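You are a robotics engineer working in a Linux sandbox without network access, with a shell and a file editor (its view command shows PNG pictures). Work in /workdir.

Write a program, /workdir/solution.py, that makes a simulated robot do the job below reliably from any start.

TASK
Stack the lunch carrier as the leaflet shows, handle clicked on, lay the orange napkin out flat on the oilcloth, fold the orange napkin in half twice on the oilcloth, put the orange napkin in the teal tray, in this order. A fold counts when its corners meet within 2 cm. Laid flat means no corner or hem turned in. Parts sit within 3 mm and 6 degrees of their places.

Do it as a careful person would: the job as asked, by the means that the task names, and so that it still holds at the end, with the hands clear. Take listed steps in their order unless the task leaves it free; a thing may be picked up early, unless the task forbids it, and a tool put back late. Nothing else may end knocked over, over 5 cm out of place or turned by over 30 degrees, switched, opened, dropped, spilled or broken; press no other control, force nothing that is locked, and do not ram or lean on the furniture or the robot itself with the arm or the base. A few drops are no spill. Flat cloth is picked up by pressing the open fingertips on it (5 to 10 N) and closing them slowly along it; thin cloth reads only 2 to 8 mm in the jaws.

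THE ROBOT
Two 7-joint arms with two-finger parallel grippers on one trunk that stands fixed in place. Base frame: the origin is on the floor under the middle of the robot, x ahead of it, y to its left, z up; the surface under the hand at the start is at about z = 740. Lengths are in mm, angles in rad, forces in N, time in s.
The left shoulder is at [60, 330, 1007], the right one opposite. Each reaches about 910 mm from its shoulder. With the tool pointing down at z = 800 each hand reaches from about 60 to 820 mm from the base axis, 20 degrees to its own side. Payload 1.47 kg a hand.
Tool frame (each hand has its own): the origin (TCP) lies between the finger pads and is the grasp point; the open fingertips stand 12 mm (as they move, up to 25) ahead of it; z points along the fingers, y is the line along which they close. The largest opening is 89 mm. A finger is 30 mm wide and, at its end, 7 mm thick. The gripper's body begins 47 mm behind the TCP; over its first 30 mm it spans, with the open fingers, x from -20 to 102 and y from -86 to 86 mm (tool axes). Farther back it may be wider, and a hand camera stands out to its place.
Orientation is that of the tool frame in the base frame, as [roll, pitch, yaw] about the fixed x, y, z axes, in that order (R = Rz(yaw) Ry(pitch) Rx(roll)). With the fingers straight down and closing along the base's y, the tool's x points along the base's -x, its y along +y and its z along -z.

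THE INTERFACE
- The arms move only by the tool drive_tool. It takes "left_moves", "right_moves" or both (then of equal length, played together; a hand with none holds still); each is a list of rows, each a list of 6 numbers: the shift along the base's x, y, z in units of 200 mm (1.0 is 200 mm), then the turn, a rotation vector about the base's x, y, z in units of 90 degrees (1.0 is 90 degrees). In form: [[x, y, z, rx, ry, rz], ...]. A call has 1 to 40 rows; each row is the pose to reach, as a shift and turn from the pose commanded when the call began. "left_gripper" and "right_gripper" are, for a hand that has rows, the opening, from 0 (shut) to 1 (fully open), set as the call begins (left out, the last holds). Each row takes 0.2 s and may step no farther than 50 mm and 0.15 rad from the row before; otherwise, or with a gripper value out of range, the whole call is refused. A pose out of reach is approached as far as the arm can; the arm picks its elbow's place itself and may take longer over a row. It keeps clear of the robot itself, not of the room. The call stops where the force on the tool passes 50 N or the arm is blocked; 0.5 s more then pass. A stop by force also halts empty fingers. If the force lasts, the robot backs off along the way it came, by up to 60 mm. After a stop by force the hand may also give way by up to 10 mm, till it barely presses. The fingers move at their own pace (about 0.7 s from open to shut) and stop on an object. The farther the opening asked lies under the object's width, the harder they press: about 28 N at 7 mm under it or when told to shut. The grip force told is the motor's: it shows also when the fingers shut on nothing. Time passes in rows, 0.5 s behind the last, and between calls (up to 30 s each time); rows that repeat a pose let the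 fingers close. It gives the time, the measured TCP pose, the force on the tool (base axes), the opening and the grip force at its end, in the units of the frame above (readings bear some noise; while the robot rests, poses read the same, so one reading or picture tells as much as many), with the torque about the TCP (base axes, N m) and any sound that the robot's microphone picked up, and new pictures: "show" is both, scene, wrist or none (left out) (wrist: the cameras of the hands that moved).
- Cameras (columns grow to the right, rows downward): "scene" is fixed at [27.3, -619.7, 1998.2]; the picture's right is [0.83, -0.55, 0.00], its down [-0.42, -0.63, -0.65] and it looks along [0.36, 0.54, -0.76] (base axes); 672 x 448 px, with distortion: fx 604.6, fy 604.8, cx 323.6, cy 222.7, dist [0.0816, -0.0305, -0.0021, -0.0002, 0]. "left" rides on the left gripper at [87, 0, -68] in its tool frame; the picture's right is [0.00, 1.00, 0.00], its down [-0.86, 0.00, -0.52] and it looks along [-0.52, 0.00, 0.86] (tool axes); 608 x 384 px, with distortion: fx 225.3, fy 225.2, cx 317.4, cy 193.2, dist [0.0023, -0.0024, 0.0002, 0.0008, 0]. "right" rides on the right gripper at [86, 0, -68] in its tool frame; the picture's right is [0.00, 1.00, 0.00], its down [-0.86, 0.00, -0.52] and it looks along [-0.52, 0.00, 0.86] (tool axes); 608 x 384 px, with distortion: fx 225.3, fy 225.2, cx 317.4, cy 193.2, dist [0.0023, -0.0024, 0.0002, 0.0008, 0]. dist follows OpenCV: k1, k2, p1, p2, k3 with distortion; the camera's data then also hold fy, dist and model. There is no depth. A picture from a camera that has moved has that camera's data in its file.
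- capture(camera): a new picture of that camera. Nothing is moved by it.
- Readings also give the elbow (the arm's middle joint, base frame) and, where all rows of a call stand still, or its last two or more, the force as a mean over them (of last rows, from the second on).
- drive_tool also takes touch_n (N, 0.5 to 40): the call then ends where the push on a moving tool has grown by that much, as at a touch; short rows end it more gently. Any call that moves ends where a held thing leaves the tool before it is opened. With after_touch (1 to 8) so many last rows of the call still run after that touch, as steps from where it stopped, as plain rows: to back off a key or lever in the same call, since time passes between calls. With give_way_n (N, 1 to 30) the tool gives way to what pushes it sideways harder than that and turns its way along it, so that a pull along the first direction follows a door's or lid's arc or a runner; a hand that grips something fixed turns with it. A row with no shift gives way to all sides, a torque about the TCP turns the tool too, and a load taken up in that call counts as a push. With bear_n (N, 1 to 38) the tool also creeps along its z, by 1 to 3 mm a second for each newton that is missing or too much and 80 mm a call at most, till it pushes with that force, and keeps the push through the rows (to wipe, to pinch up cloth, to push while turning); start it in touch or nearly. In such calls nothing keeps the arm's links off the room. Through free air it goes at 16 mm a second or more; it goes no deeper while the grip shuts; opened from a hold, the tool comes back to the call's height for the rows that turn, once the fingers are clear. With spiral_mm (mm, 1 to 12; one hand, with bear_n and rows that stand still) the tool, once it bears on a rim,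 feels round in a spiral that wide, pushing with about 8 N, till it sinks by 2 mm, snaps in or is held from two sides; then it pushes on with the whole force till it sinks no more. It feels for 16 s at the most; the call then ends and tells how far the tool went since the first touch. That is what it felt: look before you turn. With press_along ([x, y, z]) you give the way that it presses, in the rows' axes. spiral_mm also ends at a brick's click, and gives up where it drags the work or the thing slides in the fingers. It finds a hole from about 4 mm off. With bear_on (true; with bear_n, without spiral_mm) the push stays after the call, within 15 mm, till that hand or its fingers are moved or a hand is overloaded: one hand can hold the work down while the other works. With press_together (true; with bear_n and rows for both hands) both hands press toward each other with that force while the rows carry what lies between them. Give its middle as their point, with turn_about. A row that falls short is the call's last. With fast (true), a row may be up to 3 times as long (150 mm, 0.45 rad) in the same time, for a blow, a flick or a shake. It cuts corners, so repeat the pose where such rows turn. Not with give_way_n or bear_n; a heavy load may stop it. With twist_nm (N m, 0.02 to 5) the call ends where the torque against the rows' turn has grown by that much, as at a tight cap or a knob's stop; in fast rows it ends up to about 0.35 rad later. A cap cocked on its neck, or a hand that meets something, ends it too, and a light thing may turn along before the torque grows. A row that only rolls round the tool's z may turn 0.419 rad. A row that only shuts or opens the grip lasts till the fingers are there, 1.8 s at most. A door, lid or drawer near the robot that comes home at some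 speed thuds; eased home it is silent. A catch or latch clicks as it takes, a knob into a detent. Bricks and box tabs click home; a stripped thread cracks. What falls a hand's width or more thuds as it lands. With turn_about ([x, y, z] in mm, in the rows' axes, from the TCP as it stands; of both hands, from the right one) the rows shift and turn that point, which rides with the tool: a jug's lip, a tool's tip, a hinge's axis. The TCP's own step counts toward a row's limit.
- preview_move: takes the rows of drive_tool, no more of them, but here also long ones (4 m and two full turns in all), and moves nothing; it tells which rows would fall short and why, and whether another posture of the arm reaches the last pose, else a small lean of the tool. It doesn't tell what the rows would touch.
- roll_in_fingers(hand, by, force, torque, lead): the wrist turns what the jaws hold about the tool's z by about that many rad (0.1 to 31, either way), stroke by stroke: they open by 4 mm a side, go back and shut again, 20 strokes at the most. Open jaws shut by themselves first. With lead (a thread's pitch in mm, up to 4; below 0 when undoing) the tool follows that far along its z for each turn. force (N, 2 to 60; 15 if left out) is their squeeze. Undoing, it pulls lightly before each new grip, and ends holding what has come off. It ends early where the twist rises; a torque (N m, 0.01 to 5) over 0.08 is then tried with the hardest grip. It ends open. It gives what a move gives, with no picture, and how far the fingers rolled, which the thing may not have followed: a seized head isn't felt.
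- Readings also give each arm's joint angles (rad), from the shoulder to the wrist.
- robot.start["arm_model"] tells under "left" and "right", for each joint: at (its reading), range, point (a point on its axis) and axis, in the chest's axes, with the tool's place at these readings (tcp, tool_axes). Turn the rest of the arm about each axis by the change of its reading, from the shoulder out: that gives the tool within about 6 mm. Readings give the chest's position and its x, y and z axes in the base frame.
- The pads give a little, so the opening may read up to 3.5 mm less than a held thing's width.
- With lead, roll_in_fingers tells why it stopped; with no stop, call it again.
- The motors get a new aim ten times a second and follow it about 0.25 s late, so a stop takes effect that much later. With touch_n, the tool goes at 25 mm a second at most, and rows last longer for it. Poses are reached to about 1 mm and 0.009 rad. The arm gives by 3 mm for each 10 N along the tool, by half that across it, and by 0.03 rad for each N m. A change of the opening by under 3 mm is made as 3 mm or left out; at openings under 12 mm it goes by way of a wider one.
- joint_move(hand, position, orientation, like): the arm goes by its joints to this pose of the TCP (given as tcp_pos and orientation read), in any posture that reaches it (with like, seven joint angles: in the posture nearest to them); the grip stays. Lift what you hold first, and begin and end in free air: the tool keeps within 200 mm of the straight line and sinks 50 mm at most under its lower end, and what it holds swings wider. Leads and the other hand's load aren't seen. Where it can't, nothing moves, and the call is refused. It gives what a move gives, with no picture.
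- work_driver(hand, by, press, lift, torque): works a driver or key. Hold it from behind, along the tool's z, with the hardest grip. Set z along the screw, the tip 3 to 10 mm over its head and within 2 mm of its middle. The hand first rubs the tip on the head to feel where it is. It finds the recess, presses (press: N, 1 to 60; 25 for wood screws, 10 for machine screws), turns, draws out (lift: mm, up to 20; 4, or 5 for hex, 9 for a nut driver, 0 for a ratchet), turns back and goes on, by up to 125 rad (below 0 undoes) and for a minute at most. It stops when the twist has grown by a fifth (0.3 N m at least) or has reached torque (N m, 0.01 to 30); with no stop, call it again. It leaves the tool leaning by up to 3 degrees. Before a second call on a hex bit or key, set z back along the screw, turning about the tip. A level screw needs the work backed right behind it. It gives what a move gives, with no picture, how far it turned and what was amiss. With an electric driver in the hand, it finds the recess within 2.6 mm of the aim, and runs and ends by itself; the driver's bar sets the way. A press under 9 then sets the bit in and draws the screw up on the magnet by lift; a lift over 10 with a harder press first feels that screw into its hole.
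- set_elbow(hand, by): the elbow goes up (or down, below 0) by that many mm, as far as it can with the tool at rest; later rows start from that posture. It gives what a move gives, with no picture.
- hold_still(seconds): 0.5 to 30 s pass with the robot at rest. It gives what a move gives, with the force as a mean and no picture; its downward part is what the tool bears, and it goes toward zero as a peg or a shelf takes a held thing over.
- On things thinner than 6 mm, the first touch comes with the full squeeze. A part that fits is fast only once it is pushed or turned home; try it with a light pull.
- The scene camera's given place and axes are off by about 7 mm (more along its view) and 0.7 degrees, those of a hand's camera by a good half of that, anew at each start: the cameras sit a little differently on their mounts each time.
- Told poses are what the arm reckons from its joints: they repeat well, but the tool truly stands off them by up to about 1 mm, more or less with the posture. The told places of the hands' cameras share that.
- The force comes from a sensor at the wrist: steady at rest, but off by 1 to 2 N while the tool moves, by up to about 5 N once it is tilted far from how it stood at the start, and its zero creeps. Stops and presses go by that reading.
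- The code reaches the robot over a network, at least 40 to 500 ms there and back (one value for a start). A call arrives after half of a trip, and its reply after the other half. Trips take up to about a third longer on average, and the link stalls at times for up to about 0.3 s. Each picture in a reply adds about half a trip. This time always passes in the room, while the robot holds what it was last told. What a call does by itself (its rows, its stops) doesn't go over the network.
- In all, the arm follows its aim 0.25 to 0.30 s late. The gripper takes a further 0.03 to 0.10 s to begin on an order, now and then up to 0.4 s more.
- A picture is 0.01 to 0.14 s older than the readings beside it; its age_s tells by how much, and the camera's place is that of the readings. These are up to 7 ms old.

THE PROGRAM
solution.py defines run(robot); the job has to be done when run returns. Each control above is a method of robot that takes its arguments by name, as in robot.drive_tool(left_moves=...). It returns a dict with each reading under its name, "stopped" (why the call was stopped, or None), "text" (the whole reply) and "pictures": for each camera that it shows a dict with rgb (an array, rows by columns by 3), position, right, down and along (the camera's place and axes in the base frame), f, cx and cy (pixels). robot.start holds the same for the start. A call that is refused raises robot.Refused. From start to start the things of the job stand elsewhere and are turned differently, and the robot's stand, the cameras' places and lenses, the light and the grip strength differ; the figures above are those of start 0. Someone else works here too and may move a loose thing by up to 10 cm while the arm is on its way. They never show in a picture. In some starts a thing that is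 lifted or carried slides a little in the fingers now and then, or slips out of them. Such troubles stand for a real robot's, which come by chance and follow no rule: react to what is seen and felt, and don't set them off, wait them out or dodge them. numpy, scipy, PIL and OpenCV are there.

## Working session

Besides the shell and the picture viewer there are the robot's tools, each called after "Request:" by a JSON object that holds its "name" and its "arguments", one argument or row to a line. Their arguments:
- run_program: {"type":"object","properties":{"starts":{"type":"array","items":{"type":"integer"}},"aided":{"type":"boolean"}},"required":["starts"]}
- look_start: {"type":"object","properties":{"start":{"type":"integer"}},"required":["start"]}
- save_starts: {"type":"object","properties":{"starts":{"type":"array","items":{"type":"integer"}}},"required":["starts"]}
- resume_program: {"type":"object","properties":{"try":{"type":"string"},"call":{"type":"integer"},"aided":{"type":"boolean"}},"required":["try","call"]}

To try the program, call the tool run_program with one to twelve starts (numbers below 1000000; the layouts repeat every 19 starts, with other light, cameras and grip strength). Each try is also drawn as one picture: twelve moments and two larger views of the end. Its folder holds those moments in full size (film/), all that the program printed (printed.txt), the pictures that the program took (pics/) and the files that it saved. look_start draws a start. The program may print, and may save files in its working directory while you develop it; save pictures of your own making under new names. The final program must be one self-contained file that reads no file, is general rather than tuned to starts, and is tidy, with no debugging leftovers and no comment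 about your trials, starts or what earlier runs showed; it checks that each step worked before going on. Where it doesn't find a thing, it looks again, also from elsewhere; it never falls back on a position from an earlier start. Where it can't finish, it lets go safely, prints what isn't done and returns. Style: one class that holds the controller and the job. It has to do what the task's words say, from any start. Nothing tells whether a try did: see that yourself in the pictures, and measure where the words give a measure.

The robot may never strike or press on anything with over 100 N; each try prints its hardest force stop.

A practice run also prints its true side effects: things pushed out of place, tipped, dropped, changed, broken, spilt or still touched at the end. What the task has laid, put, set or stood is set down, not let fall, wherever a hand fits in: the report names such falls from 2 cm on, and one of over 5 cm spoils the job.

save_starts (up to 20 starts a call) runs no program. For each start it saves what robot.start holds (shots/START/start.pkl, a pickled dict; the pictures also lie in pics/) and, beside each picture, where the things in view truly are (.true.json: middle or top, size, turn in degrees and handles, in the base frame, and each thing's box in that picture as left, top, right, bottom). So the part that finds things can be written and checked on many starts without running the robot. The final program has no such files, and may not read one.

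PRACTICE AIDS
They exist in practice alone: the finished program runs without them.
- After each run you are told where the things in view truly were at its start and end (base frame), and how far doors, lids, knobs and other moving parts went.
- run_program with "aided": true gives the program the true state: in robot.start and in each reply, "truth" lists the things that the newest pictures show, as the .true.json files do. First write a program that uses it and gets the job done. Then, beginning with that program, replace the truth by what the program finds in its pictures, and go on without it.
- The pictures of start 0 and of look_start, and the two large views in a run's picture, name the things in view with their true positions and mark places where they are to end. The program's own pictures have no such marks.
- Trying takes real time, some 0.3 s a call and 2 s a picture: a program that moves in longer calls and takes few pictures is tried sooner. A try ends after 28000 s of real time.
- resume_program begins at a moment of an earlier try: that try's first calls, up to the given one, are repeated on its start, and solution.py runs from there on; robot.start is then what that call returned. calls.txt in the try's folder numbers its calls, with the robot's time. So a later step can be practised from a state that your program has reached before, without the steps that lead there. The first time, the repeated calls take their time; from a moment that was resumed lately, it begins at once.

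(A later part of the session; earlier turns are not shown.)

```bash
cd /workdir && cat src/80_napkin.py src/90_run.py
```

```text
    # ---------------------------------------------------------------- finding the napkin and the tray

    def look_down(self, target, height=1075):
        """A picture from the left hand, straight above a place."""
        self.clear_for(LEFT)
        view = self.look_at(LEFT, at_height(target, TABLE) - (height - 670) / 3 * X, height, facing(180, 17), gap=0)
        self.unwind(LEFT)
        return view

    def find_edge(self):
        """Find how far ahead the table begins: at the first sharp change of colour before the oilcloth."""
        border = self.oilcloth[0] - OILCLOTH_HALF[0] * X
        xs = border[0] - np.arange(10, 160)
        colours, seen = self.colours(self.look_down(border + 20 * Y), grid(xs, border[1] + np.arange(-150, 190, 4), TABLE))
        tints = np.stack(self.tints(colours), -1) * (1, 1, 0.5)
        steps = np.median(norm(ndimage.gaussian_filter1d(tints, 2, axis=0, order=1)) * ndimage.binary_erosion(
            seen, np.ones((13, 1)), border_value=1), 1)
        peaks = (steps == ndimage.maximum_filter(steps, 7)) & (steps > max(0.25 * steps.max(), 0.016))
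        if not peaks.any():
            raise RuntimeError("the table's edge wasn't found")
        self.edge = xs[peaks][0]

    def teal_patches(self, view):
        spots, colours, seen = self.top_view(view, TABLE + TRAY_HEIGHT)
        red, blue, _ = self.tints(colours)
        return [spots[blob] for blob in self.blobs(seen & (red < -0.45) & (abs(blue) < 0.25), 1500)]

    def spot_tray(self, view):
        """Take the tray's place from a picture; returns whether all of its rim shows."""
        for patch in self.teal_patches(view):
            middle, size, angle = cv2.minAreaRect(patch[:, :2].astype(np.float32))
            if abs(np.subtract(size, 2 * TRAY_HALF)).max() < 14:
                self.tray = vec(*middle, TABLE), turn(UP, wrap(angle, 90))
                return True
        return False

    def find_tray(self):
        places = [self.oilcloth[0] + (x, y, 0) for x, y in ((150, 300), (0, 400), (150, 100), (-50, 200))]
        if not any(self.spot_tray(self.look_down(place)) for place in ([self.tray[0]] if self.tray else []) + places):
            raise RuntimeError("the tray wasn't found")

    def in_tray(self, points, margin=0.0):
        return (abs(apply(inverse(self.tray), points)[..., :2]) < TRAY_HALF - margin).all(-1)

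    def see_napkin(self):
        """Look at the whole napkin from above, and find the tray anew if it shows elsewhere."""
        places = [self.oilcloth[0] + (x, y, 0) for x, y in ((-80, 300), (-20, 20), (-100, 450), (150, 300), (-100, -200))]
        for target in ([] if self.napkin is None else [self.napkin]) + places:
            for height in (1100, 1110, 1150):
                view = self.look_down(target, height)
                cloth = self.cloth_in(view)
                if not cloth:
                    break
                target = self.napkin = (cloth.outline.min(0) + cloth.outline.max(0)) / 2
                if cloth.whole or height == 1150:
                    if any(self.in_tray(patch, -8).mean() < 0.95 for patch in self.teal_patches(view)[:1]):
                        self.attempt(self.find_tray)
                    return cloth
        raise RuntimeError("the napkin wasn't found")

    # ---------------------------------------------------------------- spreading the napkin

    @staticmethod
    def grip(point, closing, opening=PINCH_GAP, sliding=True, lean=0.0, least=1.3):
        """A pinch at a point.

        A hand that slides along its closing direction keeps the finger on that side in place.
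        With a lean, the other finger is the lower one. The shut jaws have to read a least gap.
        """
        point = at_height(point, TABLE)
        return SimpleNamespace(point=point, angle=heading(closing), opening=opening, lean=lean, least=least,
                               held=point + sliding * opening / 2 * unit(closing))

    def is_sound(self, cloth, grip):
        """Whether both fingers would come down on cloth, and not where a pinch has just failed."""
        return (grip.point[0] > self.edge + 28 and all(norm(grip.point - miss) > 12 for miss in self.misses)
                and self.cover(cloth, grip.point + np.outer((-23, 0, 23), toward(grip.angle))).min() > 0.5)

    def hem_grip(self, hem, mark, slant):
        """A pinch so far along a hem that closes across it (slant 0), or along it (90) or against it (-90)."""
        before, point, after = np.transpose([np.interp(mark + vec(-30, 0, 30), hem.marks, row) for row in hem.points.T])
        along = unit(after - before)
        inward = np.cross(UP, along)
        grip = self.grip(point + (13 if slant else 29) * inward, turn(UP, -slant) @ inward)
        grip.mark, grip.depth = mark + (grip.held - grip.point) @ along, (grip.held - point) @ inward
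        return grip

    def tip_grips(self, cloth):
        """Pinches at the points where the napkin's outline stands out, the sharpest first."""
        angles, inward = self.bends(cloth)
        tips = np.nonzero((angles == ndimage.minimum_filter(angles, 15, mode="wrap")) & (angles < 175))[0]
        options = [[self.grip(cloth.outline[k] + depth * inward[k], inward[k]) for depth in (38, 54)]
                   for k in tips[np.argsort(angles[tips])]]
        return [grip for grips in options for grip in [grip for grip in grips if self.is_sound(cloth, grip)][:1]]

    def hem_holds(self, cloth):
        """Pairs of pinches on a hem, the most promising first.

        Sense is 1 if the napkin keeps its side up when it is laid away from the robot, and -1 if toward it.
        Outboard is how much of the hem is taken to lie beyond the right hand.
        """
        holds = []
        for hem in self.hems(cloth):
            length, sense = hem.marks[-1], 1 if abs(wrap(heading(hem.along) - 52)) < 83 else -1
            merit = 60 * hem.true + 30 * sense + min(40 + 15 * self.touches, 160) * (self.chance.random() - 0.5)
            if self.last_held is not None and norm(hem.points.mean(0) - self.last_held) < 70:
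                merit -= 60
            for a, b, slant_a, slant_b in product(*2 * [(30, 45, 70, 105, 140)], *2 * [(0, 90)]):
                if length - a - b < 95 + (slant_a + slant_b) / 3:
                    continue
                grips = self.hem_grip(hem, a, slant_a), self.hem_grip(hem, length - b, -slant_b)
                corners = hem.corners * (vec(a, b) < 50)
                gain = ((length - a - b) * (0.5 + hem.true / 2) + 50 * corners.sum() - (slant_a + slant_b) / 2
                        + 70 * (corners.min() == 1 and length > NAPKIN - 15))
                if merit + gain > 80 and all(self.is_sound(cloth, grip) for grip in grips):
                    holds.append(SimpleNamespace(merit=merit + gain, grips=dict(zip((RIGHT, LEFT), grips[::sense])),
                                                 sense=sense, outboard=np.where(corners, (a, b), 45)[::sense][0]))
                    holds[-1].kind = f"hem{sense:+d} {length:.0f}/{hem.true:.1f} c{sum(corners):.1f} {a},{b} {slant_a},{slant_b}"  # DEV
        return sorted(holds, key=lambda hold: -hold.merit)

    def beside_carrier(self, x, room, limits):
        """A place so far ahead of the oilcloth's middle and so far left of the carrier, within limits either way."""
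        posts, middle = self.posts(), self.oilcloth[0]
        return middle + (x, np.clip((posts[:, 1] + posts[:, 2]).max() + room - middle[1], *limits), 0)

    def plan_hem_lay(self, hold):
        """Plan a lay by a hem that leaves the napkin as near to the oilcloth's middle as the arms allow."""
        right, left = hold.grips[RIGHT], hold.grips[LEFT]
        span, depth = abs(left.mark - right.mark) - 2, (left.depth + right.depth) / 2
        offset = hold.sense * (NAPKIN / 2 - depth), hold.outboard + (span - NAPKIN) / 2, 0
        for x in (-20, -45, -62, -78, -110) if hold.sense > 0 else (-20, -45):
            end, drop = self.beside_carrier(x, 205, (-15, 28)) + offset, NAPKIN - depth + 20
            way = self.over_edge(end, drop) if hold.sense > 0 else self.in_a_sweep(end, -X, drop)
            plan = self.plan_lay(hold.grips, way, span)
            if plan:
                self.kind = self.kind[:5] + f'{x}' + self.kind[5:]  # DEV
                return plan
        return None

    def plan_tip_lay(self, grips):
        """Plan a lay by any two pinches, which are drawn apart while the napkin hangs."""
        span, posts = norm(grips[0].held - grips[1].held), self.obstacles()
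        end = at_height((self.edge + 215, self.beside_carrier(0, 85, (-150, -90))[1] + span / 2), TABLE)
        for right, left in sorted((grips, grips[::-1]), key=lambda pair: norm(pair[0].point - SHOULDER[RIGHT])):
            plan = (abs(wrap(heading(left.point - right.point) - 70)) < 100
                    and self.plan_lay({RIGHT: right, LEFT: left}, self.over_edge(end, 280), span))
            if plan:
                plan.stretch = max(330 - span, 0)
                stretched = [shifted(plan.landing[-1][LEFT], (30, share * plan.stretch, 0)) for share in (0.5, 1)]
                if all(self.is_clear(LEFT, pose, PINCH_GAP, posts) for pose in stretched):
                    return plan
        return None

    def spreading_plans(self, cloth):
        """Ways to open the napkin further, the most promising first; None stands for one that can't be done."""
        posts, tips = self.obstacles(), self.tip_grips(cloth)

        @lru_cache(None)
        def right_can_at(x, y, angle):
            return bool(self.pinch_options({RIGHT: self.grip((x, y), toward(angle))}, posts))

        def right_can(grip):
            return right_can_at(*grip.point[:2], grip.angle)

        def spacing(grips):
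            return norm(grips[0].held - grips[1].held)

        if self.stalls < 3:
            for hold in islice((hold for hold in self.hem_holds(cloth) if right_can(hold.grips[RIGHT])), 20):
                self.kind = hold.kind  # DEV
                yield self.plan_hem_lay(hold)
            for grips in sorted(combinations(tips, 2), key=lambda grips: 60 * self.chance.random() - spacing(grips)):
                if 130 < spacing(grips) < 320 and any(map(right_can, grips)):
                    self.kind = f"pair {spacing(grips):.0f}"  # DEV
                    yield self.plan_tip_lay(grips)
        self.stalls, self.widest = 0, 0
        depths = ndimage.distance_transform_edt(cloth.mask)
        deepest = cloth.spots[np.unravel_index(depths.argmax(), depths.shape)]
        central = [self.grip(deepest, toward(angle + 90 * self.chance.random())) for angle in (0, 90)]
        end = at_height((self.edge + 130, self.beside_carrier(0, 85, (-130, -90))[1]), TABLE)
        for grip in tips[:max(3 - len(self.misses), 0)] + central + tips:
            self.kind = "single"  # DEV
            yield self.plan_lay({LEFT: grip}, self.in_a_sweep(end, toward(-100 + 15 * self.chance.random()), 390))

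    def slide(self, points, closing, by, swing=0.0):
        """Press the open fingertips on the napkin, at the first of some points that will do, and draw it along."""
        self.kind = "slide"  # DEV
        posts = self.obstacles()
        for grip in (self.grip(point, closing, SLIDE_GAP, sliding=False) for point in points):
            grip.held = grip.point + by
            for _, start in self.pinch_options({LEFT: grip}, posts):
                own = shifted(start[LEFT], -grip.point)
                way = [chain((grip.point + share * by, turn(UP, share * swing)), own) for share in np.linspace(0, 1, 7)]
                if not all(self.is_clear(LEFT, pose, SLIDE_GAP + 6, posts) for pose in way):
                    continue
                try:
                    self.touch_down(start, SLIDE_GAP)
                    self.rub({LEFT: 0 * X}, SLIDE_GAP, SLIDE_GAP, 4)
                    level = self.pose(LEFT)[0][2]
                    self.go(LEFT, *[(at_height(position, level), rotation) for position, rotation in way[1:]],
                            step=12, rest=1, bear_n=4, press_along=[0, 0, -1])
                finally:
                    self.release([LEFT], SLIDE_GAP)
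                self.napkin = self.napkin + by
                return
        raise RuntimeError("the left hand can't get at the napkin")

    def spread(self, cloth):
        """Slide a napkin that only lies in the wrong place; else hang it up and lay it down once."""
        by = self.beside_carrier(-12, 205, (0, 12)) - at_height(self.napkin, TABLE)
        astray = self.is_flat(cloth) or cloth.share > 0.78 and cloth.outline[:, 0].min() < self.edge
        self.slides = self.slides + 1 if astray and self.slides < 2 and norm(by) > 8 else 0
        if self.slides:
            self.slide([self.napkin + ahead * unit(by) for ahead in (90, 45)], np.cross(UP, by), by)
        else:
            self.stalls = 0 if cloth.share > min(self.widest + 0.04, 0.75) else self.stalls + 1
            self.touches = self.touches + 1 if cloth.share > 0.75 else 0
            self.widest = max(self.widest, cloth.share)
            self.lay(self.spreading_plans(cloth))

    # ---------------------------------------------------------------- folding the napkin

    def fold_plans(self, right, left, insets, ends):
        """Plans to hang the napkin up by the line between two points of its edges, and to lay it down double."""
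        along = unit(left - right)
        for inset, x in product(insets, ends):
            grips = {hand: self.grip(point, np.cross(UP, along), sliding=False)
                     for hand, point in ((RIGHT, right + inset * along), (LEFT, left - inset * along))}
            way = self.over_edge(self.beside_carrier(x, 215, (0, 25)), NAPKIN / 2)
            yield self.plan_lay(grips, way, norm(left - right) - 2 * inset - 1, ironing=False)

    def fold_first(self, cloth):
        """Fold the flat napkin along the middle line that runs from side to side."""
        sheet, lines = self.sheet(cloth), []
        for axis in (0, 1):
            share = 0.5 + (sheet.margins[axis] - sheet.margins[axis + 2]) / 2 / PLAID_PITCH
            line = (1 - share) * sheet.middles.take(3, axis) + share * sheet.middles.take(4, axis)
            lines.append([line[0] + sheet.margins[3 - axis] * unit(line[0] - line[2]),
                          line[-1] + sheet.margins[1 - axis] * unit(line[-1] - line[-3])])
        right, left = sorted(max(lines, key=lambda ends: abs(ends[0] - ends[1])[1]), key=lambda end: end[1])
        self.lay(self.fold_plans(right, left, (22, 40, 60), (30, 0)))

    def jut_out(self, cloth, outward, y, ahead):
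        """Slide the folded napkin till the side that now faces outward juts out over the table's edge, at a y.

        Returns the middles of that side and of the one across from it, which is to lie toward a heading from it.
        """
        length, share = None, cloth.share
        for _ in range(5):
            corners = np.array(sorted(self.corners(cloth), key=lambda corner: corner @ outward))
            back, across = corners[:2].mean(0), unit(corners[1] - corners[0])
            outward = unit(corners[2:].mean(0) - back)
            length = length or (corners[2:].mean(0) - back) @ outward
            middle, swing = back + length / 2 * outward, wrap(ahead + 180 - heading(outward))
            by = vec(self.edge - OVERHANG, y, TABLE) + length / 2 * toward(ahead) - middle
            side = back + length * outward
            if abs(side[0] - self.edge + OVERHANG) < 7 and abs(side[1] - y) < 20 and abs(swing) < 7:
                return side, back
            self.slide([middle], across, by, swing)
            outward, cloth = -toward(ahead), self.see_napkin()
            if not 0.6 < cloth.share / share < 1.2:
                break
        raise RuntimeError("the folded napkin doesn't slide to the table's edge")

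    def clamp(self, plan):
        """Take the jutting side of the napkin by its faces; the lower finger stays where it is as the jaws shut."""
        self.go(LEFT, *plan.poses[:2])
        if not self.move(LEFT, *plan.poses[2:], step=10, rest=1) and self.error(LEFT, plan.poses[-1]) < 5:
            for gap in (44, 26, 12, 0):
                self.move(LEFT, self.at_finger(plan.tip, plan.poses[-1][1], gap), gap=gap, rest=1)
            if 0.9 < self.gap(LEFT) < 14:
                return
        self.move(LEFT, plan.poses[-1], gap=CLAMP_GAP, rest=2)
        self.go(LEFT, *plan.poses[1::-1], step=20)
        raise RuntimeError("the fingers didn't get hold of the napkin's side")

    def plan_edge_hold(self, cloth, outward):
        """Bring a side of the folded napkin over the table's edge; returns a plan to clamp it, and the far side."""
        side, back = self.jut_out(cloth, outward, max(CLAMP_Y, self.oilcloth[0][1] - 120), CLAMP_SLANT)
        self.travel(LEFT, (at_height(side + 120 * X, SAFE_HEIGHT), facing(105)), gap=CLAMP_GAP)
        return self.plan_clamp(side, heading(back - side)), back

    def fold_second(self, cloth):
        """Take both layers of the halved napkin by one end, and lay that over on the other end."""
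        clamp, far_end = self.plan_edge_hold(cloth, -Y)
        turnover = self.plan_turnover(clamp, far_end)
        self.clamp(clamp)
        self.napkin = far_end - NAPKIN / 4 * toward(clamp.ahead)
        try:
            self.go(LEFT, *turnover.arc, step=18, rest=1)
            for gap in (14, 27, PINCH_GAP):
                self.go(LEFT, self.at_finger(turnover.stop, turnover.arc[-1][1], gap), gap=gap, rest=1)
            self.go(LEFT, *turnover.away[1:], step=10)
        finally:
            self.release([LEFT], PINCH_GAP)

    def lay_in_tray(self, depth):
        """Carry the hanging napkin to the tray, look where that stands now, and lay the napkin in it."""
        start = self.pose(LEFT)
        beside = vec(start[0][0] + 40, self.tray[0][1] - 150, SAFE_HEIGHT), start[1]
        try:
            self.go(LEFT, beside, (at_height(self.tray[0] - 130 * X, SAFE_HEIGHT), start[1]), step=35, rest=2)
            if not self.spot_tray(self.look(LEFT)):
                self.find_tray()
            poses = self.plan_tray_lay(depth)
        except RuntimeError:
            self.napkin = at_height(beside[0], TABLE)
            self.move(LEFT, beside, *[(self.napkin + (x, 0, z), start[1]) for x, z in ((90, 160), (-30, 45))], step=25)
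            self.release([LEFT], PINCH_GAP)
            raise
        self.napkin = self.tray[0]
        try:
            self.go(LEFT, *poses[:2], step=30, rest=3)
            self.move(LEFT, poses[2], step=15, touch_n=4)
        finally:
            self.set_gap(LEFT, PINCH_GAP + 4, 3)
            self.move(LEFT, *[shifted(self.pose(LEFT), pose[0] - poses[2][0]) for pose in poses[3:]], step=15)

    def put_in_tray(self, cloth):
        """Take the folded napkin by a side where all its layers end, so that they can't shift, and carry it off."""
        clamp, _ = self.plan_edge_hold(cloth, toward(CLAMP_SLANT + 90))
        self.clamp(clamp)
        self.go(LEFT, shifted(self.pose(LEFT), (40, 0, 90)),
                (at_height(clamp.tip + 80 * X, TABLE + 225), self.leaning(clamp.ahead, 20)), step=30)
        self.lay_in_tray(clamp.depth)

    def progress(self, cloth):
        """How many of the napkin's steps would leave it as it looks."""
        if self.on_oilcloth(cloth.outline, -3).all():
            return 1 if self.is_flat(cloth) else 2 if self.is_folded(cloth, 1) else 3 if self.is_folded(cloth, 2) else 0
        return 4 if self.in_tray(cloth.outline, 2).all() and self.is_folded(cloth, 2) else 0

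    def do_napkin(self):
        """Take the napkin through its steps, each checked by a look; after one that went wrong, spread it anew."""
        steps = [(self.spread, "laid flat"), (self.fold_first, "folded"), (self.fold_second, "folded twice"),
                 (self.put_in_tray, "in the tray")]
        self.achieve("the table's edge wasn't found", self.find_edge, lambda: self.edge, 2)
        self.achieve("the tray wasn't found", self.find_tray, lambda: self.tray, 2)
        done = repeats = 0
        for _ in range(MOST_LAYS):
            cloth = self.attempt(self.see_napkin) or self.see_napkin()
            seen = self.progress(cloth)
            repeats = repeats + 1 if seen == done else 0
            done = seen if seen in (1, done, done + 1) and repeats < 3 else 0
            if done == len(steps):
                return
            self.attempt(lambda: steps[done][0](cloth))
        raise RuntimeError(f"the napkin isn't {steps[done][1]}")

    # ---------------------------------------------------------------- the job

    def attempt(self, step):
        """Run a step and return its result; after trouble, say so and return None."""
        try:
            return step()
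        except (RuntimeError, self.robot.Refused) as trouble:
            print("Trouble:", trouble)
            return None

    def achieve(self, lack, step, done, tries=5):
        """Repeat a step till a check shows that it worked; lack says what isn't done otherwise."""
        for _ in range(tries):
            self.attempt(step)
            self.free_hands()
            if self.attempt(done):
                return
        raise RuntimeError(lack)

    def free_hands(self):
        for hand in 2 * list(OTHER):
            if self.held[hand]:
                self.attempt(lambda: self.put_back(hand))

    def run(self):
        todo = ["stacking the carrier", "laying out, folding and putting away the napkin"]
        try:
            self.achieve("the oilcloth wasn't found", self.calibrate, lambda: self.oilcloth, 3)
            for part in (self.stack_carrier, self.do_napkin):
                part()
                todo.pop(0)
            print("Done: the carrier is stacked, and the napkin lies folded in the tray.")
        except (RuntimeError, self.robot.Refused) as lack:
            print(f"Not done: {' and '.join(todo)}, as {lack}.")
        self.free_hands()
        for hand in OTHER:
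            self.attempt(lambda: self.park(hand))


def run(robot):
    LunchJob(robot).run()
```

```bash
cd /workdir && cat src/60_cloth.py src/20_camera.py
```

```text
    # ---------------------------------------------------------------- seeing the napkin

    def on_oilcloth(self, points, margin=0.0):
        return (abs(apply(inverse(self.oilcloth), points)[..., :2]) < OILCLOTH_HALF - margin).all(-1)

    def cloth_in(self, view, z=TABLE + 2):
        """The napkin in a picture, as a mask over a level, with its outline; None if it isn't there."""
        spots, colours, seen = self.top_view(view, z)
        red, blue, _ = self.tints(colours)
        seen &= spots[..., 0] > self.edge - 4
        # This mix of tints is the same on the napkin's orange and on its pale stripes, and lower on the table.
        plaid = 0.39 * np.exp(red) + 0.61 * np.exp(blue)
        wood = seen & (red > 0.08) & (red < 0.36) & (blue > -0.62) & (blue < -0.28)
        if not wood.any():
            return None
        plaid -= np.median(plaid[wood])
        orange = ndimage.binary_opening(seen & (plaid > 0.03) & (plaid < 0.2) & (red > np.median(red[wood]) + 0.21))
        if orange.sum() < 200:
            return None
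        apart = 2 * ndimage.distance_transform_edt(~orange)
        bare = seen & (apart > 20) & self.on_oilcloth(spots, 2)
        nearest = tuple(ndimage.distance_transform_edt(~bare, return_distances=False, return_indices=True))
        ground = np.minimum(ndimage.median_filter(plaid, 9)[nearest], 0) * self.on_oilcloth(spots, 2)
        mask = seen & (apart < 24) & (plaid < 0.25) & (orange | (plaid > (ground + np.median(plaid[orange])) / 2))
        mask = ndimage.binary_opening(ndimage.binary_fill_holes(ndimage.binary_closing(mask)), np.ones((5, 5)))
        for blob in self.blobs(mask, 1000):
            if 0.12 < orange[blob].mean() < 0.8:
                blob = ndimage.binary_fill_holes(ndimage.binary_dilation(blob, mask=plaid > ground / 2 + 0.04))
                border = max(cv2.findContours(blob.astype(np.uint8), cv2.RETR_EXTERNAL, cv2.CHAIN_APPROX_NONE)[0], key=len)
                hidden = ndimage.binary_dilation(blob, iterations=3) & ~seen & (spots[..., 0] > self.edge)
                return SimpleNamespace(spots=spots, mask=blob, red=red, whole=not hidden.any(),
                                       share=4 * blob.sum() / NAPKIN ** 2, outline=spots[border[:, 0, 1], border[:, 0, 0]])
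        return None

    def cover(self, cloth, points):
        """How much of each of these points the napkin covers, from 0 to 1."""
        return self.pick(cloth.mask.astype(np.float32), (points - cloth.spots[0, 0])[..., 1::-1] / 2)

    @staticmethod
    def bends(cloth, reach=36):
        """For each point of the outline: the angle that the cloth fills there, and the way into it."""
        offsets = grid(*[np.arange(-reach, reach + 1, 2)] * 2, 0)
        disc = (norm(offsets) <= reach) & (norm(offsets) > reach / 3)
        cells = tuple(np.round((cloth.outline - cloth.spots[0, 0]) / 2).astype(int).T[:2])
        sums = [cv2.filter2D(cloth.mask.astype(np.float32), -1, disc * weight, borderType=cv2.BORDER_CONSTANT)[cells]
                for weight in (360 / disc.sum(), *np.moveaxis(offsets, -1, 0))]
        return sums[0], unit(np.column_stack(sums[1:]))

    @staticmethod
    def squares(cloth):
        """The plaid's orange squares that show about whole, as (middle, heading of a side, area)."""
        def blur(values, sigma):
            return ndimage.gaussian_filter(values * cloth.mask, sigma)

        rise = cloth.red - blur(cloth.red, 9) / np.maximum(blur(1.0, 9), 1e-3)
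        along_x, along_y = np.gradient(cloth.red)
        grain = blur((along_x + 1j * along_y) ** 4 / (along_x ** 2 + along_y ** 2 + 1e-4), 4)
        labels, count = ndimage.label(ndimage.binary_opening(cloth.mask & (rise > 0), np.ones((3, 3))))
        found = []
        for label in range(1, count + 1):
            own = labels == label
            points, angle = cloth.spots[own], np.degrees(np.angle(grain[own].sum())) / 4
            sides = np.sqrt(12) * (points @ turn(UP, angle)).std(0)[:2]
            if 14 < sides.min() and sides.max() < 34 and 4 * len(points) > 330:
                found.append((points.mean(0), angle, 4.0 * len(points)))
        return found

    def facets(self, cloth):
        """Stretches of unbroken plaid, the largest first: each maps (column, row) to a square."""
        left, facets = sorted(self.squares(cloth), key=lambda square: abs(square[2] - SQUARE ** 2)), []
        while left:
            facet, queue = {(0, 0): left.pop(0)}, [(0, 0)]
            for i, k in queue:
                middle, angle, _ = facet[i, k]
                for quarter, key in enumerate(((i + 1, k), (i, k + 1), (i - 1, k), (i, k - 1))):
                    for n, (other, own, area) in enumerate(left):
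                        change = wrap(own - angle, 90)
                        along, across = ((other - middle) @ turn(UP, angle + change / 2 + 90 * quarter))[:2]
                        if key not in facet and abs(change) < 20 and 24 < along < 47 and abs(across) < 9:
                            facet[key] = other, angle + change, area
                            queue.append(key)
                            del left[n]
                            break
            facets.append(facet)
        return sorted(facets, key=len, reverse=True)

    def margin(self, cloth, square, quarter):
        """How far a straight edge of the napkin runs from a square's middle on one side; nan if none is near."""
        out, side = turn(UP, square[1] + 90 * quarter).T[:2]
        depths = self.cover(cloth, square[0] + grid(np.arange(0.5, 40), (-8, 0, 8), 0) @ [out, side, UP]).sum(0)
        return depths.mean() if np.ptp(depths) < 6 and 10 < depths.mean() < 30 else np.nan

    def follow(self, cloth, point, along, inward):
        """The point up to which the napkin's edge runs on straight from a point of it."""
        line = point + np.arange(0, 240, 3)[:, None] * along
        straight = (self.cover(cloth, line + 8 * inward) > 0.5) & (self.cover(cloth, line - 10 * inward) < 0.5)
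        return line[max(int(np.cumprod(straight).sum()), 1) - 1] + 1.5 * along

    def hems(self, cloth):
        """The edges of the napkin that run along its plaid; a fold may look like one.

        Each has points with the cloth to their left, their distances from the first one, the share of it that has
        a hem's margin, and for each end how much it looks like one of the napkin's own corners, from 0 to 1.
        """
        hems = []
        for facet, quarter in product(self.facets(cloth), range(4)):
            rows = {}
            for key, square in facet.items():
                if self.margin(cloth, square, quarter) > 0:
                    rows.setdefault(key[quarter % 2], []).append(square)
            hems += [self.hem_along(cloth, row, quarter) for row in rows.values() if len(row) > 1]
        for hem, end in product(hems, (0, -1)):
            if not any(abs(hem.along @ other.along) < 0.4 and norm(hem.points[end] - other.points[-1 - end]) < 36
                       for other in hems):
                hem.corners[end] = 0.0
        return hems

    def hem_along(self, cloth, row, quarter):
        """The edge that runs past a row of squares, on one side of them."""
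        along = np.cross(UP, unit(sum(toward(square[1] + 90 * quarter) for square in row)))
        row = sorted(row, key=lambda square: square[0] @ along)
        margins = vec(*(self.margin(cloth, square, quarter) for square in row))
        points = np.array([square[0] + margin * toward(square[1] + 90 * quarter) for square, margin in zip(row, margins)])
        true = max(abs(margins - HEM_MARGINS[:, None]) < 3.5, key=sum)
        ends, corners = [], []
        for end, near, sense in ((0, points[:3][::-1], 1), (-1, points[-3:], -1)):
            way = unit(near[-1] - near[0])
            ends.append(self.follow(cloth, near[-1], way, sense * np.cross(way, UP)))
            sound = true[end] and (abs(self.margin(cloth, row[end], quarter - sense) - HEM_MARGINS) < 3.5).any()
            corners.append(1.0 if sound else 0.3)
        points = np.vstack([ends[0], points, ends[1]])
        marks = np.r_[0, np.cumsum(norm(np.diff(points, axis=0)))]
        return SimpleNamespace(points=points, marks=marks, along=along, corners=corners,
                               true=min(true.sum() * PLAID_PITCH / marks[-1], 1))

    def sheet(self, cloth):
        """The napkin as a whole sheet, if all of its plaid shows; else None.

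        It has the squares' middles, the margins of its last and first row and column, and its flaw: by how much
        its worst hem, corner or pair of squares falls short.
        """
        facet = next(iter(self.facets(cloth)), {})
        if len(facet) != SQUARES ** 2 or (np.ptp(list(facet), axis=0) != SQUARES - 1).any():
            return None
        keys = np.array(sorted(facet)).reshape(SQUARES, SQUARES, 2)
        middles = np.array([[facet[tuple(key)][0] for key in row] for row in keys])
        seen = np.nan_to_num([[self.margin(cloth, facet[tuple(key)], quarter) for key in side]
                              for quarter, side in enumerate((keys[-1], keys[:, -1], keys[0], keys[:, 0]))])
        margins = HEM_MARGINS[(np.median(seen, 1) > np.roll(np.median(seen, 1), 2)).astype(int)]
        flaws = [(margins[:, None] - seen).max()]
        flaws += [PLAID_PITCH - norm(np.diff(middles, axis=axis)).min() - 2 for axis in (0, 1)]
        for quarter in range(4):
            block = np.rot90(middles, -quarter)[-2:, -2:]
            outs = unit(block[1, 1] - block[(0, 1), (1, 0)])
            corner = block[1, 1] + margins[[quarter, (quarter + 1) % 4]] @ outs
            flaws.append(38 - self.cover(cloth, corner - np.outer(np.arange(-9.5, 40), unit(outs.sum(0)))).sum())
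        return SimpleNamespace(middles=middles, margins=margins, flaw=max(flaws))

    def is_flat(self, cloth):
        sheet = self.sheet(cloth)
        return bool(sheet) and sheet.flaw < 6.5

    @staticmethod
    def corners(cloth):
        """The corners of the four-sided figure that fits the napkin's outline, in their order round it."""
        points = cloth.outline[:, :2]
        corners = cv2.boxPoints(cv2.minAreaRect(points.astype(np.float32)))
        for _ in range(3):
            lines = []
            for a, b in zip(corners, np.roll(corners, -1, 0)):
                along, across = ((points - a) @ turn(UP, heading(b - a))[:2, :2]).T
                own = np.vstack([a, b, points[(abs(along / norm(b - a) - 0.5) < 0.42) & (abs(across) < 30)]])
                vx, vy, x, y = cv2.fitLine(own.astype(np.float32), cv2.DIST_HUBER, 0, 0.01, 0.01).ravel()
                lines.append((-vy, vx, vy * x - vx * y))
            crossings = np.cross(np.roll(lines, 1, 0), lines)
            corners = crossings[:, :2] / crossings[:, 2:]
        return np.column_stack([corners, np.full(4, TABLE)])

    def side_middles(self, cloth):
        corners = self.corners(cloth)
        return (corners + np.roll(corners, -1, 0)) / 2

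    def is_folded(self, cloth, folds):
        """Whether the napkin has the size and shape that one or two even folds give it."""
        if abs(cloth.share * 2 ** folds - 1) > 0.2:
            return False
        corners = self.corners(cloth)
        excess = np.sort(norm(corners - np.roll(corners, 1, 0))) - NAPKIN / vec(2, 2, folds, folds)
        return -16 < excess.min() and excess[:2].max() < 12 and excess.max() < 17
    # ---------------------------------------------------------------- pictures

    def make_view(self, hand, picture):
        left, _, right = np.linalg.svd(np.column_stack([picture["right"], picture["down"], picture["along"]]))
        told = vec(*picture["position"]), left @ right
        view = SimpleNamespace(
            hand=hand, told=told, pose=nudged(told, self.mount[hand]), tool=self.pose(hand), gap=self.gap(hand),
            image=cv2.GaussianBlur(picture["rgb"].astype(np.float32), (0, 0), 0.7), dist=vec(*picture["dist"]),
            matrix=np.array([[picture["f"], 0, picture["cx"]], [0, picture["fy"], picture["cy"]], [0, 0, 1.0]]))
        view.free = self.beside_fingers(view)
        return view

    def look(self, hand):
        return self.make_view(hand, self.robot.capture(camera=hand)["pictures"][hand])

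    def lookout(self, hand, target, height, rotation):
        """Tool pose at a height from which the hand's camera looks at a target, as nearly as the arm can."""
        eye, along = rotation @ CAMERA_PLACE, rotation @ CAMERA_ALONG
        return self.within_reach(hand, (target + along * (height + eye[2] - target[2]) / along[2] - eye, rotation))

    def look_at(self, hand, target, height, rotation, **options):
        self.travel(hand, self.lookout(hand, target, height, rotation), **options)
        return self.look(hand)

    @staticmethod
    def project(view, points):
        q = (points - view.pose[0]) @ view.pose[1]
        x, y = (np.clip(q[..., k] / np.maximum(q[..., 2], 1e-3), -2.5, 2.5) for k in (0, 1))
        k1, k2, p1, p2 = view.dist[:4]
        r2 = x * x + y * y
        radial = 1 + k1 * r2 + k2 * r2 * r2
        bent = np.stack([x * radial + 2 * p1 * x * y + p2 * (r2 + 2 * x * x),
                         y * radial + 2 * p2 * x * y + p1 * (r2 + 2 * y * y)], -1)
        return bent * np.diag(view.matrix)[:2] + view.matrix[:2, 2]

    @staticmethod
    def rays(view, pixels):
        flat = cv2.undistortPoints(np.asarray(pixels, float).reshape(-1, 1, 2), view.matrix, view.dist)[:, 0]
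        return unit(np.column_stack([flat, np.ones(len(flat))]) @ view.pose[1].T)

    def on_level(self, view, pixels, z):
        rays = self.rays(view, pixels)
        return view.pose[0] + rays * ((z - view.pose[0][2]) / np.minimum(rays[:, 2:], -1e-3))

    @staticmethod
    def pick(image, pixels):
        """Values of an image at pixels of any array shape; zero outside it."""
        flat = pixels.reshape(-1, 2).astype(np.float32)
        padded = np.pad(flat, ((0, -len(flat) % 256), (0, 0))).reshape(-1, 256, 2)
        values = cv2.remap(image, padded, None, cv2.INTER_LINEAR).reshape(-1, *image.shape[2:])
        return values[:len(flat)].reshape(pixels.shape[:-1] + image.shape[2:])

    def colours(self, view, points):
        """The colours seen toward points, and which of these are in the picture and clear of the fingers."""
        pixels = self.project(view, points)
        return self.pick(view.image, pixels), self.pick(view.free, pixels) > 0.99

    def gripper_boxes(self, gap):
        """Rough boxes round the fingers and their links, as (x, y, z) ranges in the tool frame."""
        tip, inner = self.tip_length(gap), gap / 2
        boxes = [((-45, 45), (-55, 55), (-240, -88))]
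        for side in (1, -1):
            boxes += [((-16, 16), (side * inner, side * (inner + 8)), (tip - 22, tip)),
                      ((-16, 16), (side * inner, side * (inner + 14)), (tip - 45, tip - 22)),
                      ((-20, 20), (side * (inner - 4), side * (inner + 24)), (tip - 62, tip - 45)),
                      ((-20, 20), (0, side * (inner + 42)), (-88, tip - 62))]
        return boxes

    @lru_cache
    def hand_model(self, gap):
        """Boxes round the gripper and its camera, and points all through them."""
        boxes = self.gripper_boxes(gap) + [((70, 103), (-16, 16), (-88, -47)), ((30, 90), (-12, 12), (-130, -80))]
        return np.array(boxes), np.vstack([box_corners(*(np.linspace(a, b, max(int(abs(b - a) / 18), 1) + 2) for a, b in box))
                                           for box in boxes])

    def beside_fingers(self, view):
        """Mask of the part of a hand's picture that its own gripper leaves free."""
        free = np.ones(view.image.shape[:2], np.uint8)
        for box in self.gripper_boxes(view.gap)[1:] + [((-37, 37), (-40, 40), (-80, -76))]:
            corners = self.project(view, apply(view.tool, box_corners(*box)))
            cv2.fillConvexPoly(free, cv2.convexHull(corners.astype(np.int32)), 0)
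        free[-30:] = 0
        return cv2.erode(free, np.ones((7, 7), np.uint8), borderValue=0).astype(np.float32)

    @staticmethod
    def tints(colours):
        """Log ratios of red and of blue to green, and log brightness."""
        log = np.log(colours + 8)
        return log[..., 0] - log[..., 1], log[..., 2] - log[..., 1], log[..., 1]

    def top_view(self, view, z):
        """A level over the table as a grid of spots 2 mm apart, their colours and which of them are in view."""
        spots = grid(np.arange(280, 900, 2), np.arange(-460, 800, 2), z)
        return (spots, *self.colours(view, spots))

    @staticmethod
    def blobs(mask, least):
        """The connected patches of a mask with at least so many cells, the largest first."""
        labels = ndimage.label(ndimage.binary_opening(mask))[0]
        sizes = np.bincount(labels.ravel())
        return [labels == k for k in np.argsort(-sizes) if k and sizes[k] >= least]

    # ---------------------------------------------------------------- the oilcloth, and the cameras' mounts

    def yellow(self, colours):
        red, blue, light = self.tints(colours)
        return (red > -0.12) & (red < 0.26) & (blue < -0.55 - red) & (light > 4.0)

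    def find_dots(self, view):
        """Centres of the oilcloth's dots in a picture."""
        ground = cv2.medianBlur(view.image.astype(np.uint8), 13).astype(np.float32)
        red, blue, _ = self.tints(ground)
        inside = ndimage.binary_erosion((abs(red - 0.07) < 0.22) & (blue < -0.4) & (view.free > 0), iterations=6)
        rise = view.image[..., 2] - ground[..., 2]
        dots = []
        for v, u in zip(*np.nonzero(inside & (rise > 12) & (rise == ndimage.maximum_filter(rise, 9)))):
            patch = rise[v - 6:v + 7, u - 6:u + 7] - 0.4 * rise[v, u]
            labels = ndimage.label(patch > 0)[0]
            blob = labels == labels[6, 6]
            if blob[1:-1, 1:-1].sum() == blob.sum():
                dots.append(vec(u - 6, v - 6) + ndimage.center_of_mass(blob * patch)[::-1])
        return np.array(dots)

    def camera_from_dots(self, view):
        """The camera's pose in the frame of the dot lattice, and the cells of the dots; None if they are too few."""
        dots = self.find_dots(view)
        if len(dots) < 20:
            return None
        spots = self.on_level(view, dots, TABLE)
        links = (spots[:, None] - spots[None]).reshape(-1, 3)
        links = links[abs(norm(links) - DOT_PITCH.mean()) < 5]
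        angle = np.degrees(np.angle(np.sum((links[:, 0] + 1j * links[:, 1]) ** 4))) / 4
        results = []
        for yaw in (angle, angle + 90):
            seed = spots[np.argmin(norm(spots - np.median(spots, 0)))]
            trial = SimpleNamespace(**vars(view))
            trial.pose = chain(inverse((seed, turn(UP, yaw))), view.pose)
            for radius, tolerance in ((100, 9), (150, 6), (400, 5), (400, 1.5)):
                flat = self.on_level(trial, dots, 0)[:, :2]
                cells = np.round(flat / DOT_PITCH)
                good = (norm(flat) < radius) & (norm(flat - cells * DOT_PITCH) < tolerance)
                if good.sum() < 8:
                    break
                points, start = np.column_stack([cells * DOT_PITCH, 0 * cells[:, 0]])[good], trial.pose

                def misfit(change):
                    trial.pose = nudged(start, change)
                    return (self.project(trial, points) - dots[good]).ravel()

                fit = least_squares(misfit, np.zeros(6), loss="cauchy", f_scale=0.4, x_scale="jac")
                trial.pose = nudged(start, fit.x)
            else:
                results.append((np.median(abs(fit.fun)) * len(dots) / good.sum(), good.sum(), trial.pose, cells[good]))
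        best = min(results, key=lambda result: result[0], default=None)
        return best[2:] if best and best[0] < 0.4 and best[1] >= 18 else None

    def solve_mounts(self, sightings):
        """Fit both cameras' mounting errors and the oilcloth's pose to (view, camera pose on the lattice, cells)."""
        def lattice(view, seen, mount):
            return chain(nudged(view.told, mount), inverse(seen))

        def mounts(x):
            return {LEFT: x[:6], RIGHT: x[6:12]}

        def misfit(x):
            errors = [x[:12] / np.tile([10, 10, 10, 0.03, 0.03, 0.03], 2)]
            for view, seen, _ in sightings:
                eye = nudged(view.told, mounts(x)[view.hand])
                tilt = Rotation.from_matrix(turn(UP, -x[14]) @ eye[1] @ seen[1].T)
                half_turn = turn(UP, 180 * round(tilt.magnitude() / np.pi))
                offset = turn(UP, -x[14]) @ (eye[0] - vec(x[12], x[13], TABLE)) - half_turn @ seen[0]
                errors += [np.r_[wrap(offset[:2], DOT_PITCH), offset[2]] / 0.6,
                           (tilt * Rotation.from_matrix(half_turn)).as_rotvec() / 0.001]
            return np.concatenate(errors)

        first = lattice(*sightings[0][:2], np.zeros(6))
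        x = np.r_[np.zeros(12), first[0][:2], wrap(heading(first[1][:, 0]), 180)]
        x = least_squares(misfit, x, loss="soft_l1", f_scale=2, x_scale="jac").x
        self.mount = mounts(x)
        frame = vec(x[12], x[13], TABLE), turn(UP, x[14])
        cells = np.vstack([
            np.round(apply(chain(inverse(frame), lattice(view, seen, self.mount[view.hand])),
                           np.column_stack([own * DOT_PITCH, 0 * own[:, 0]]))[:, :2] / DOT_PITCH)
            for view, seen, own in sightings])
        middle = [max(range(-8, 9), key=lambda k: np.sum(abs(column - k) <= 4)) for column in cells.T]
        self.oilcloth = apply(frame, np.r_[middle * DOT_PITCH, 0]), frame[1]

    def calibrate(self):
        """Find the oilcloth and learn from its dots how the cameras sit on the hands."""
        self.move_both({hand: [(at_height(self.pose(hand)[0], SAFE_HEIGHT + 30), facing(180))] for hand in OTHER},
                       {hand: 0 for hand in OTHER})
        for target in (vec(540, 300, TABLE), vec(540, 100, TABLE), vec(540, 520, TABLE)):
            spots, colours, seen = self.top_view(self.look_at(LEFT, target, 1060, facing(180, 20)), TABLE)
            cloth = self.blobs(self.yellow(colours) & seen, 10000)
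            if cloth:
                break
        else:
            raise RuntimeError("the oilcloth wasn't found")
        middle, sightings = spots[cloth[0]].mean(0), []
        for hand, views in CALIBRATION_VIEWS.items():
            for x, y, yaw, pitch in views:
                view = self.look_at(hand, middle + (x, y, 0), SAFE_HEIGHT, facing(yaw, pitch))
                seen = self.camera_from_dots(view)
                if seen:
                    sightings.append((view, *seen))
                if sum(sighting[0].hand == hand for sighting in sightings) == 3:
                    break
            if hand == LEFT:
                self.park(hand)
        if {sighting[0].hand for sighting in sightings} != {LEFT, RIGHT}:
            raise RuntimeError("the oilcloth's dots couldn't be made out")
        self.solve_mounts(sightings)
```

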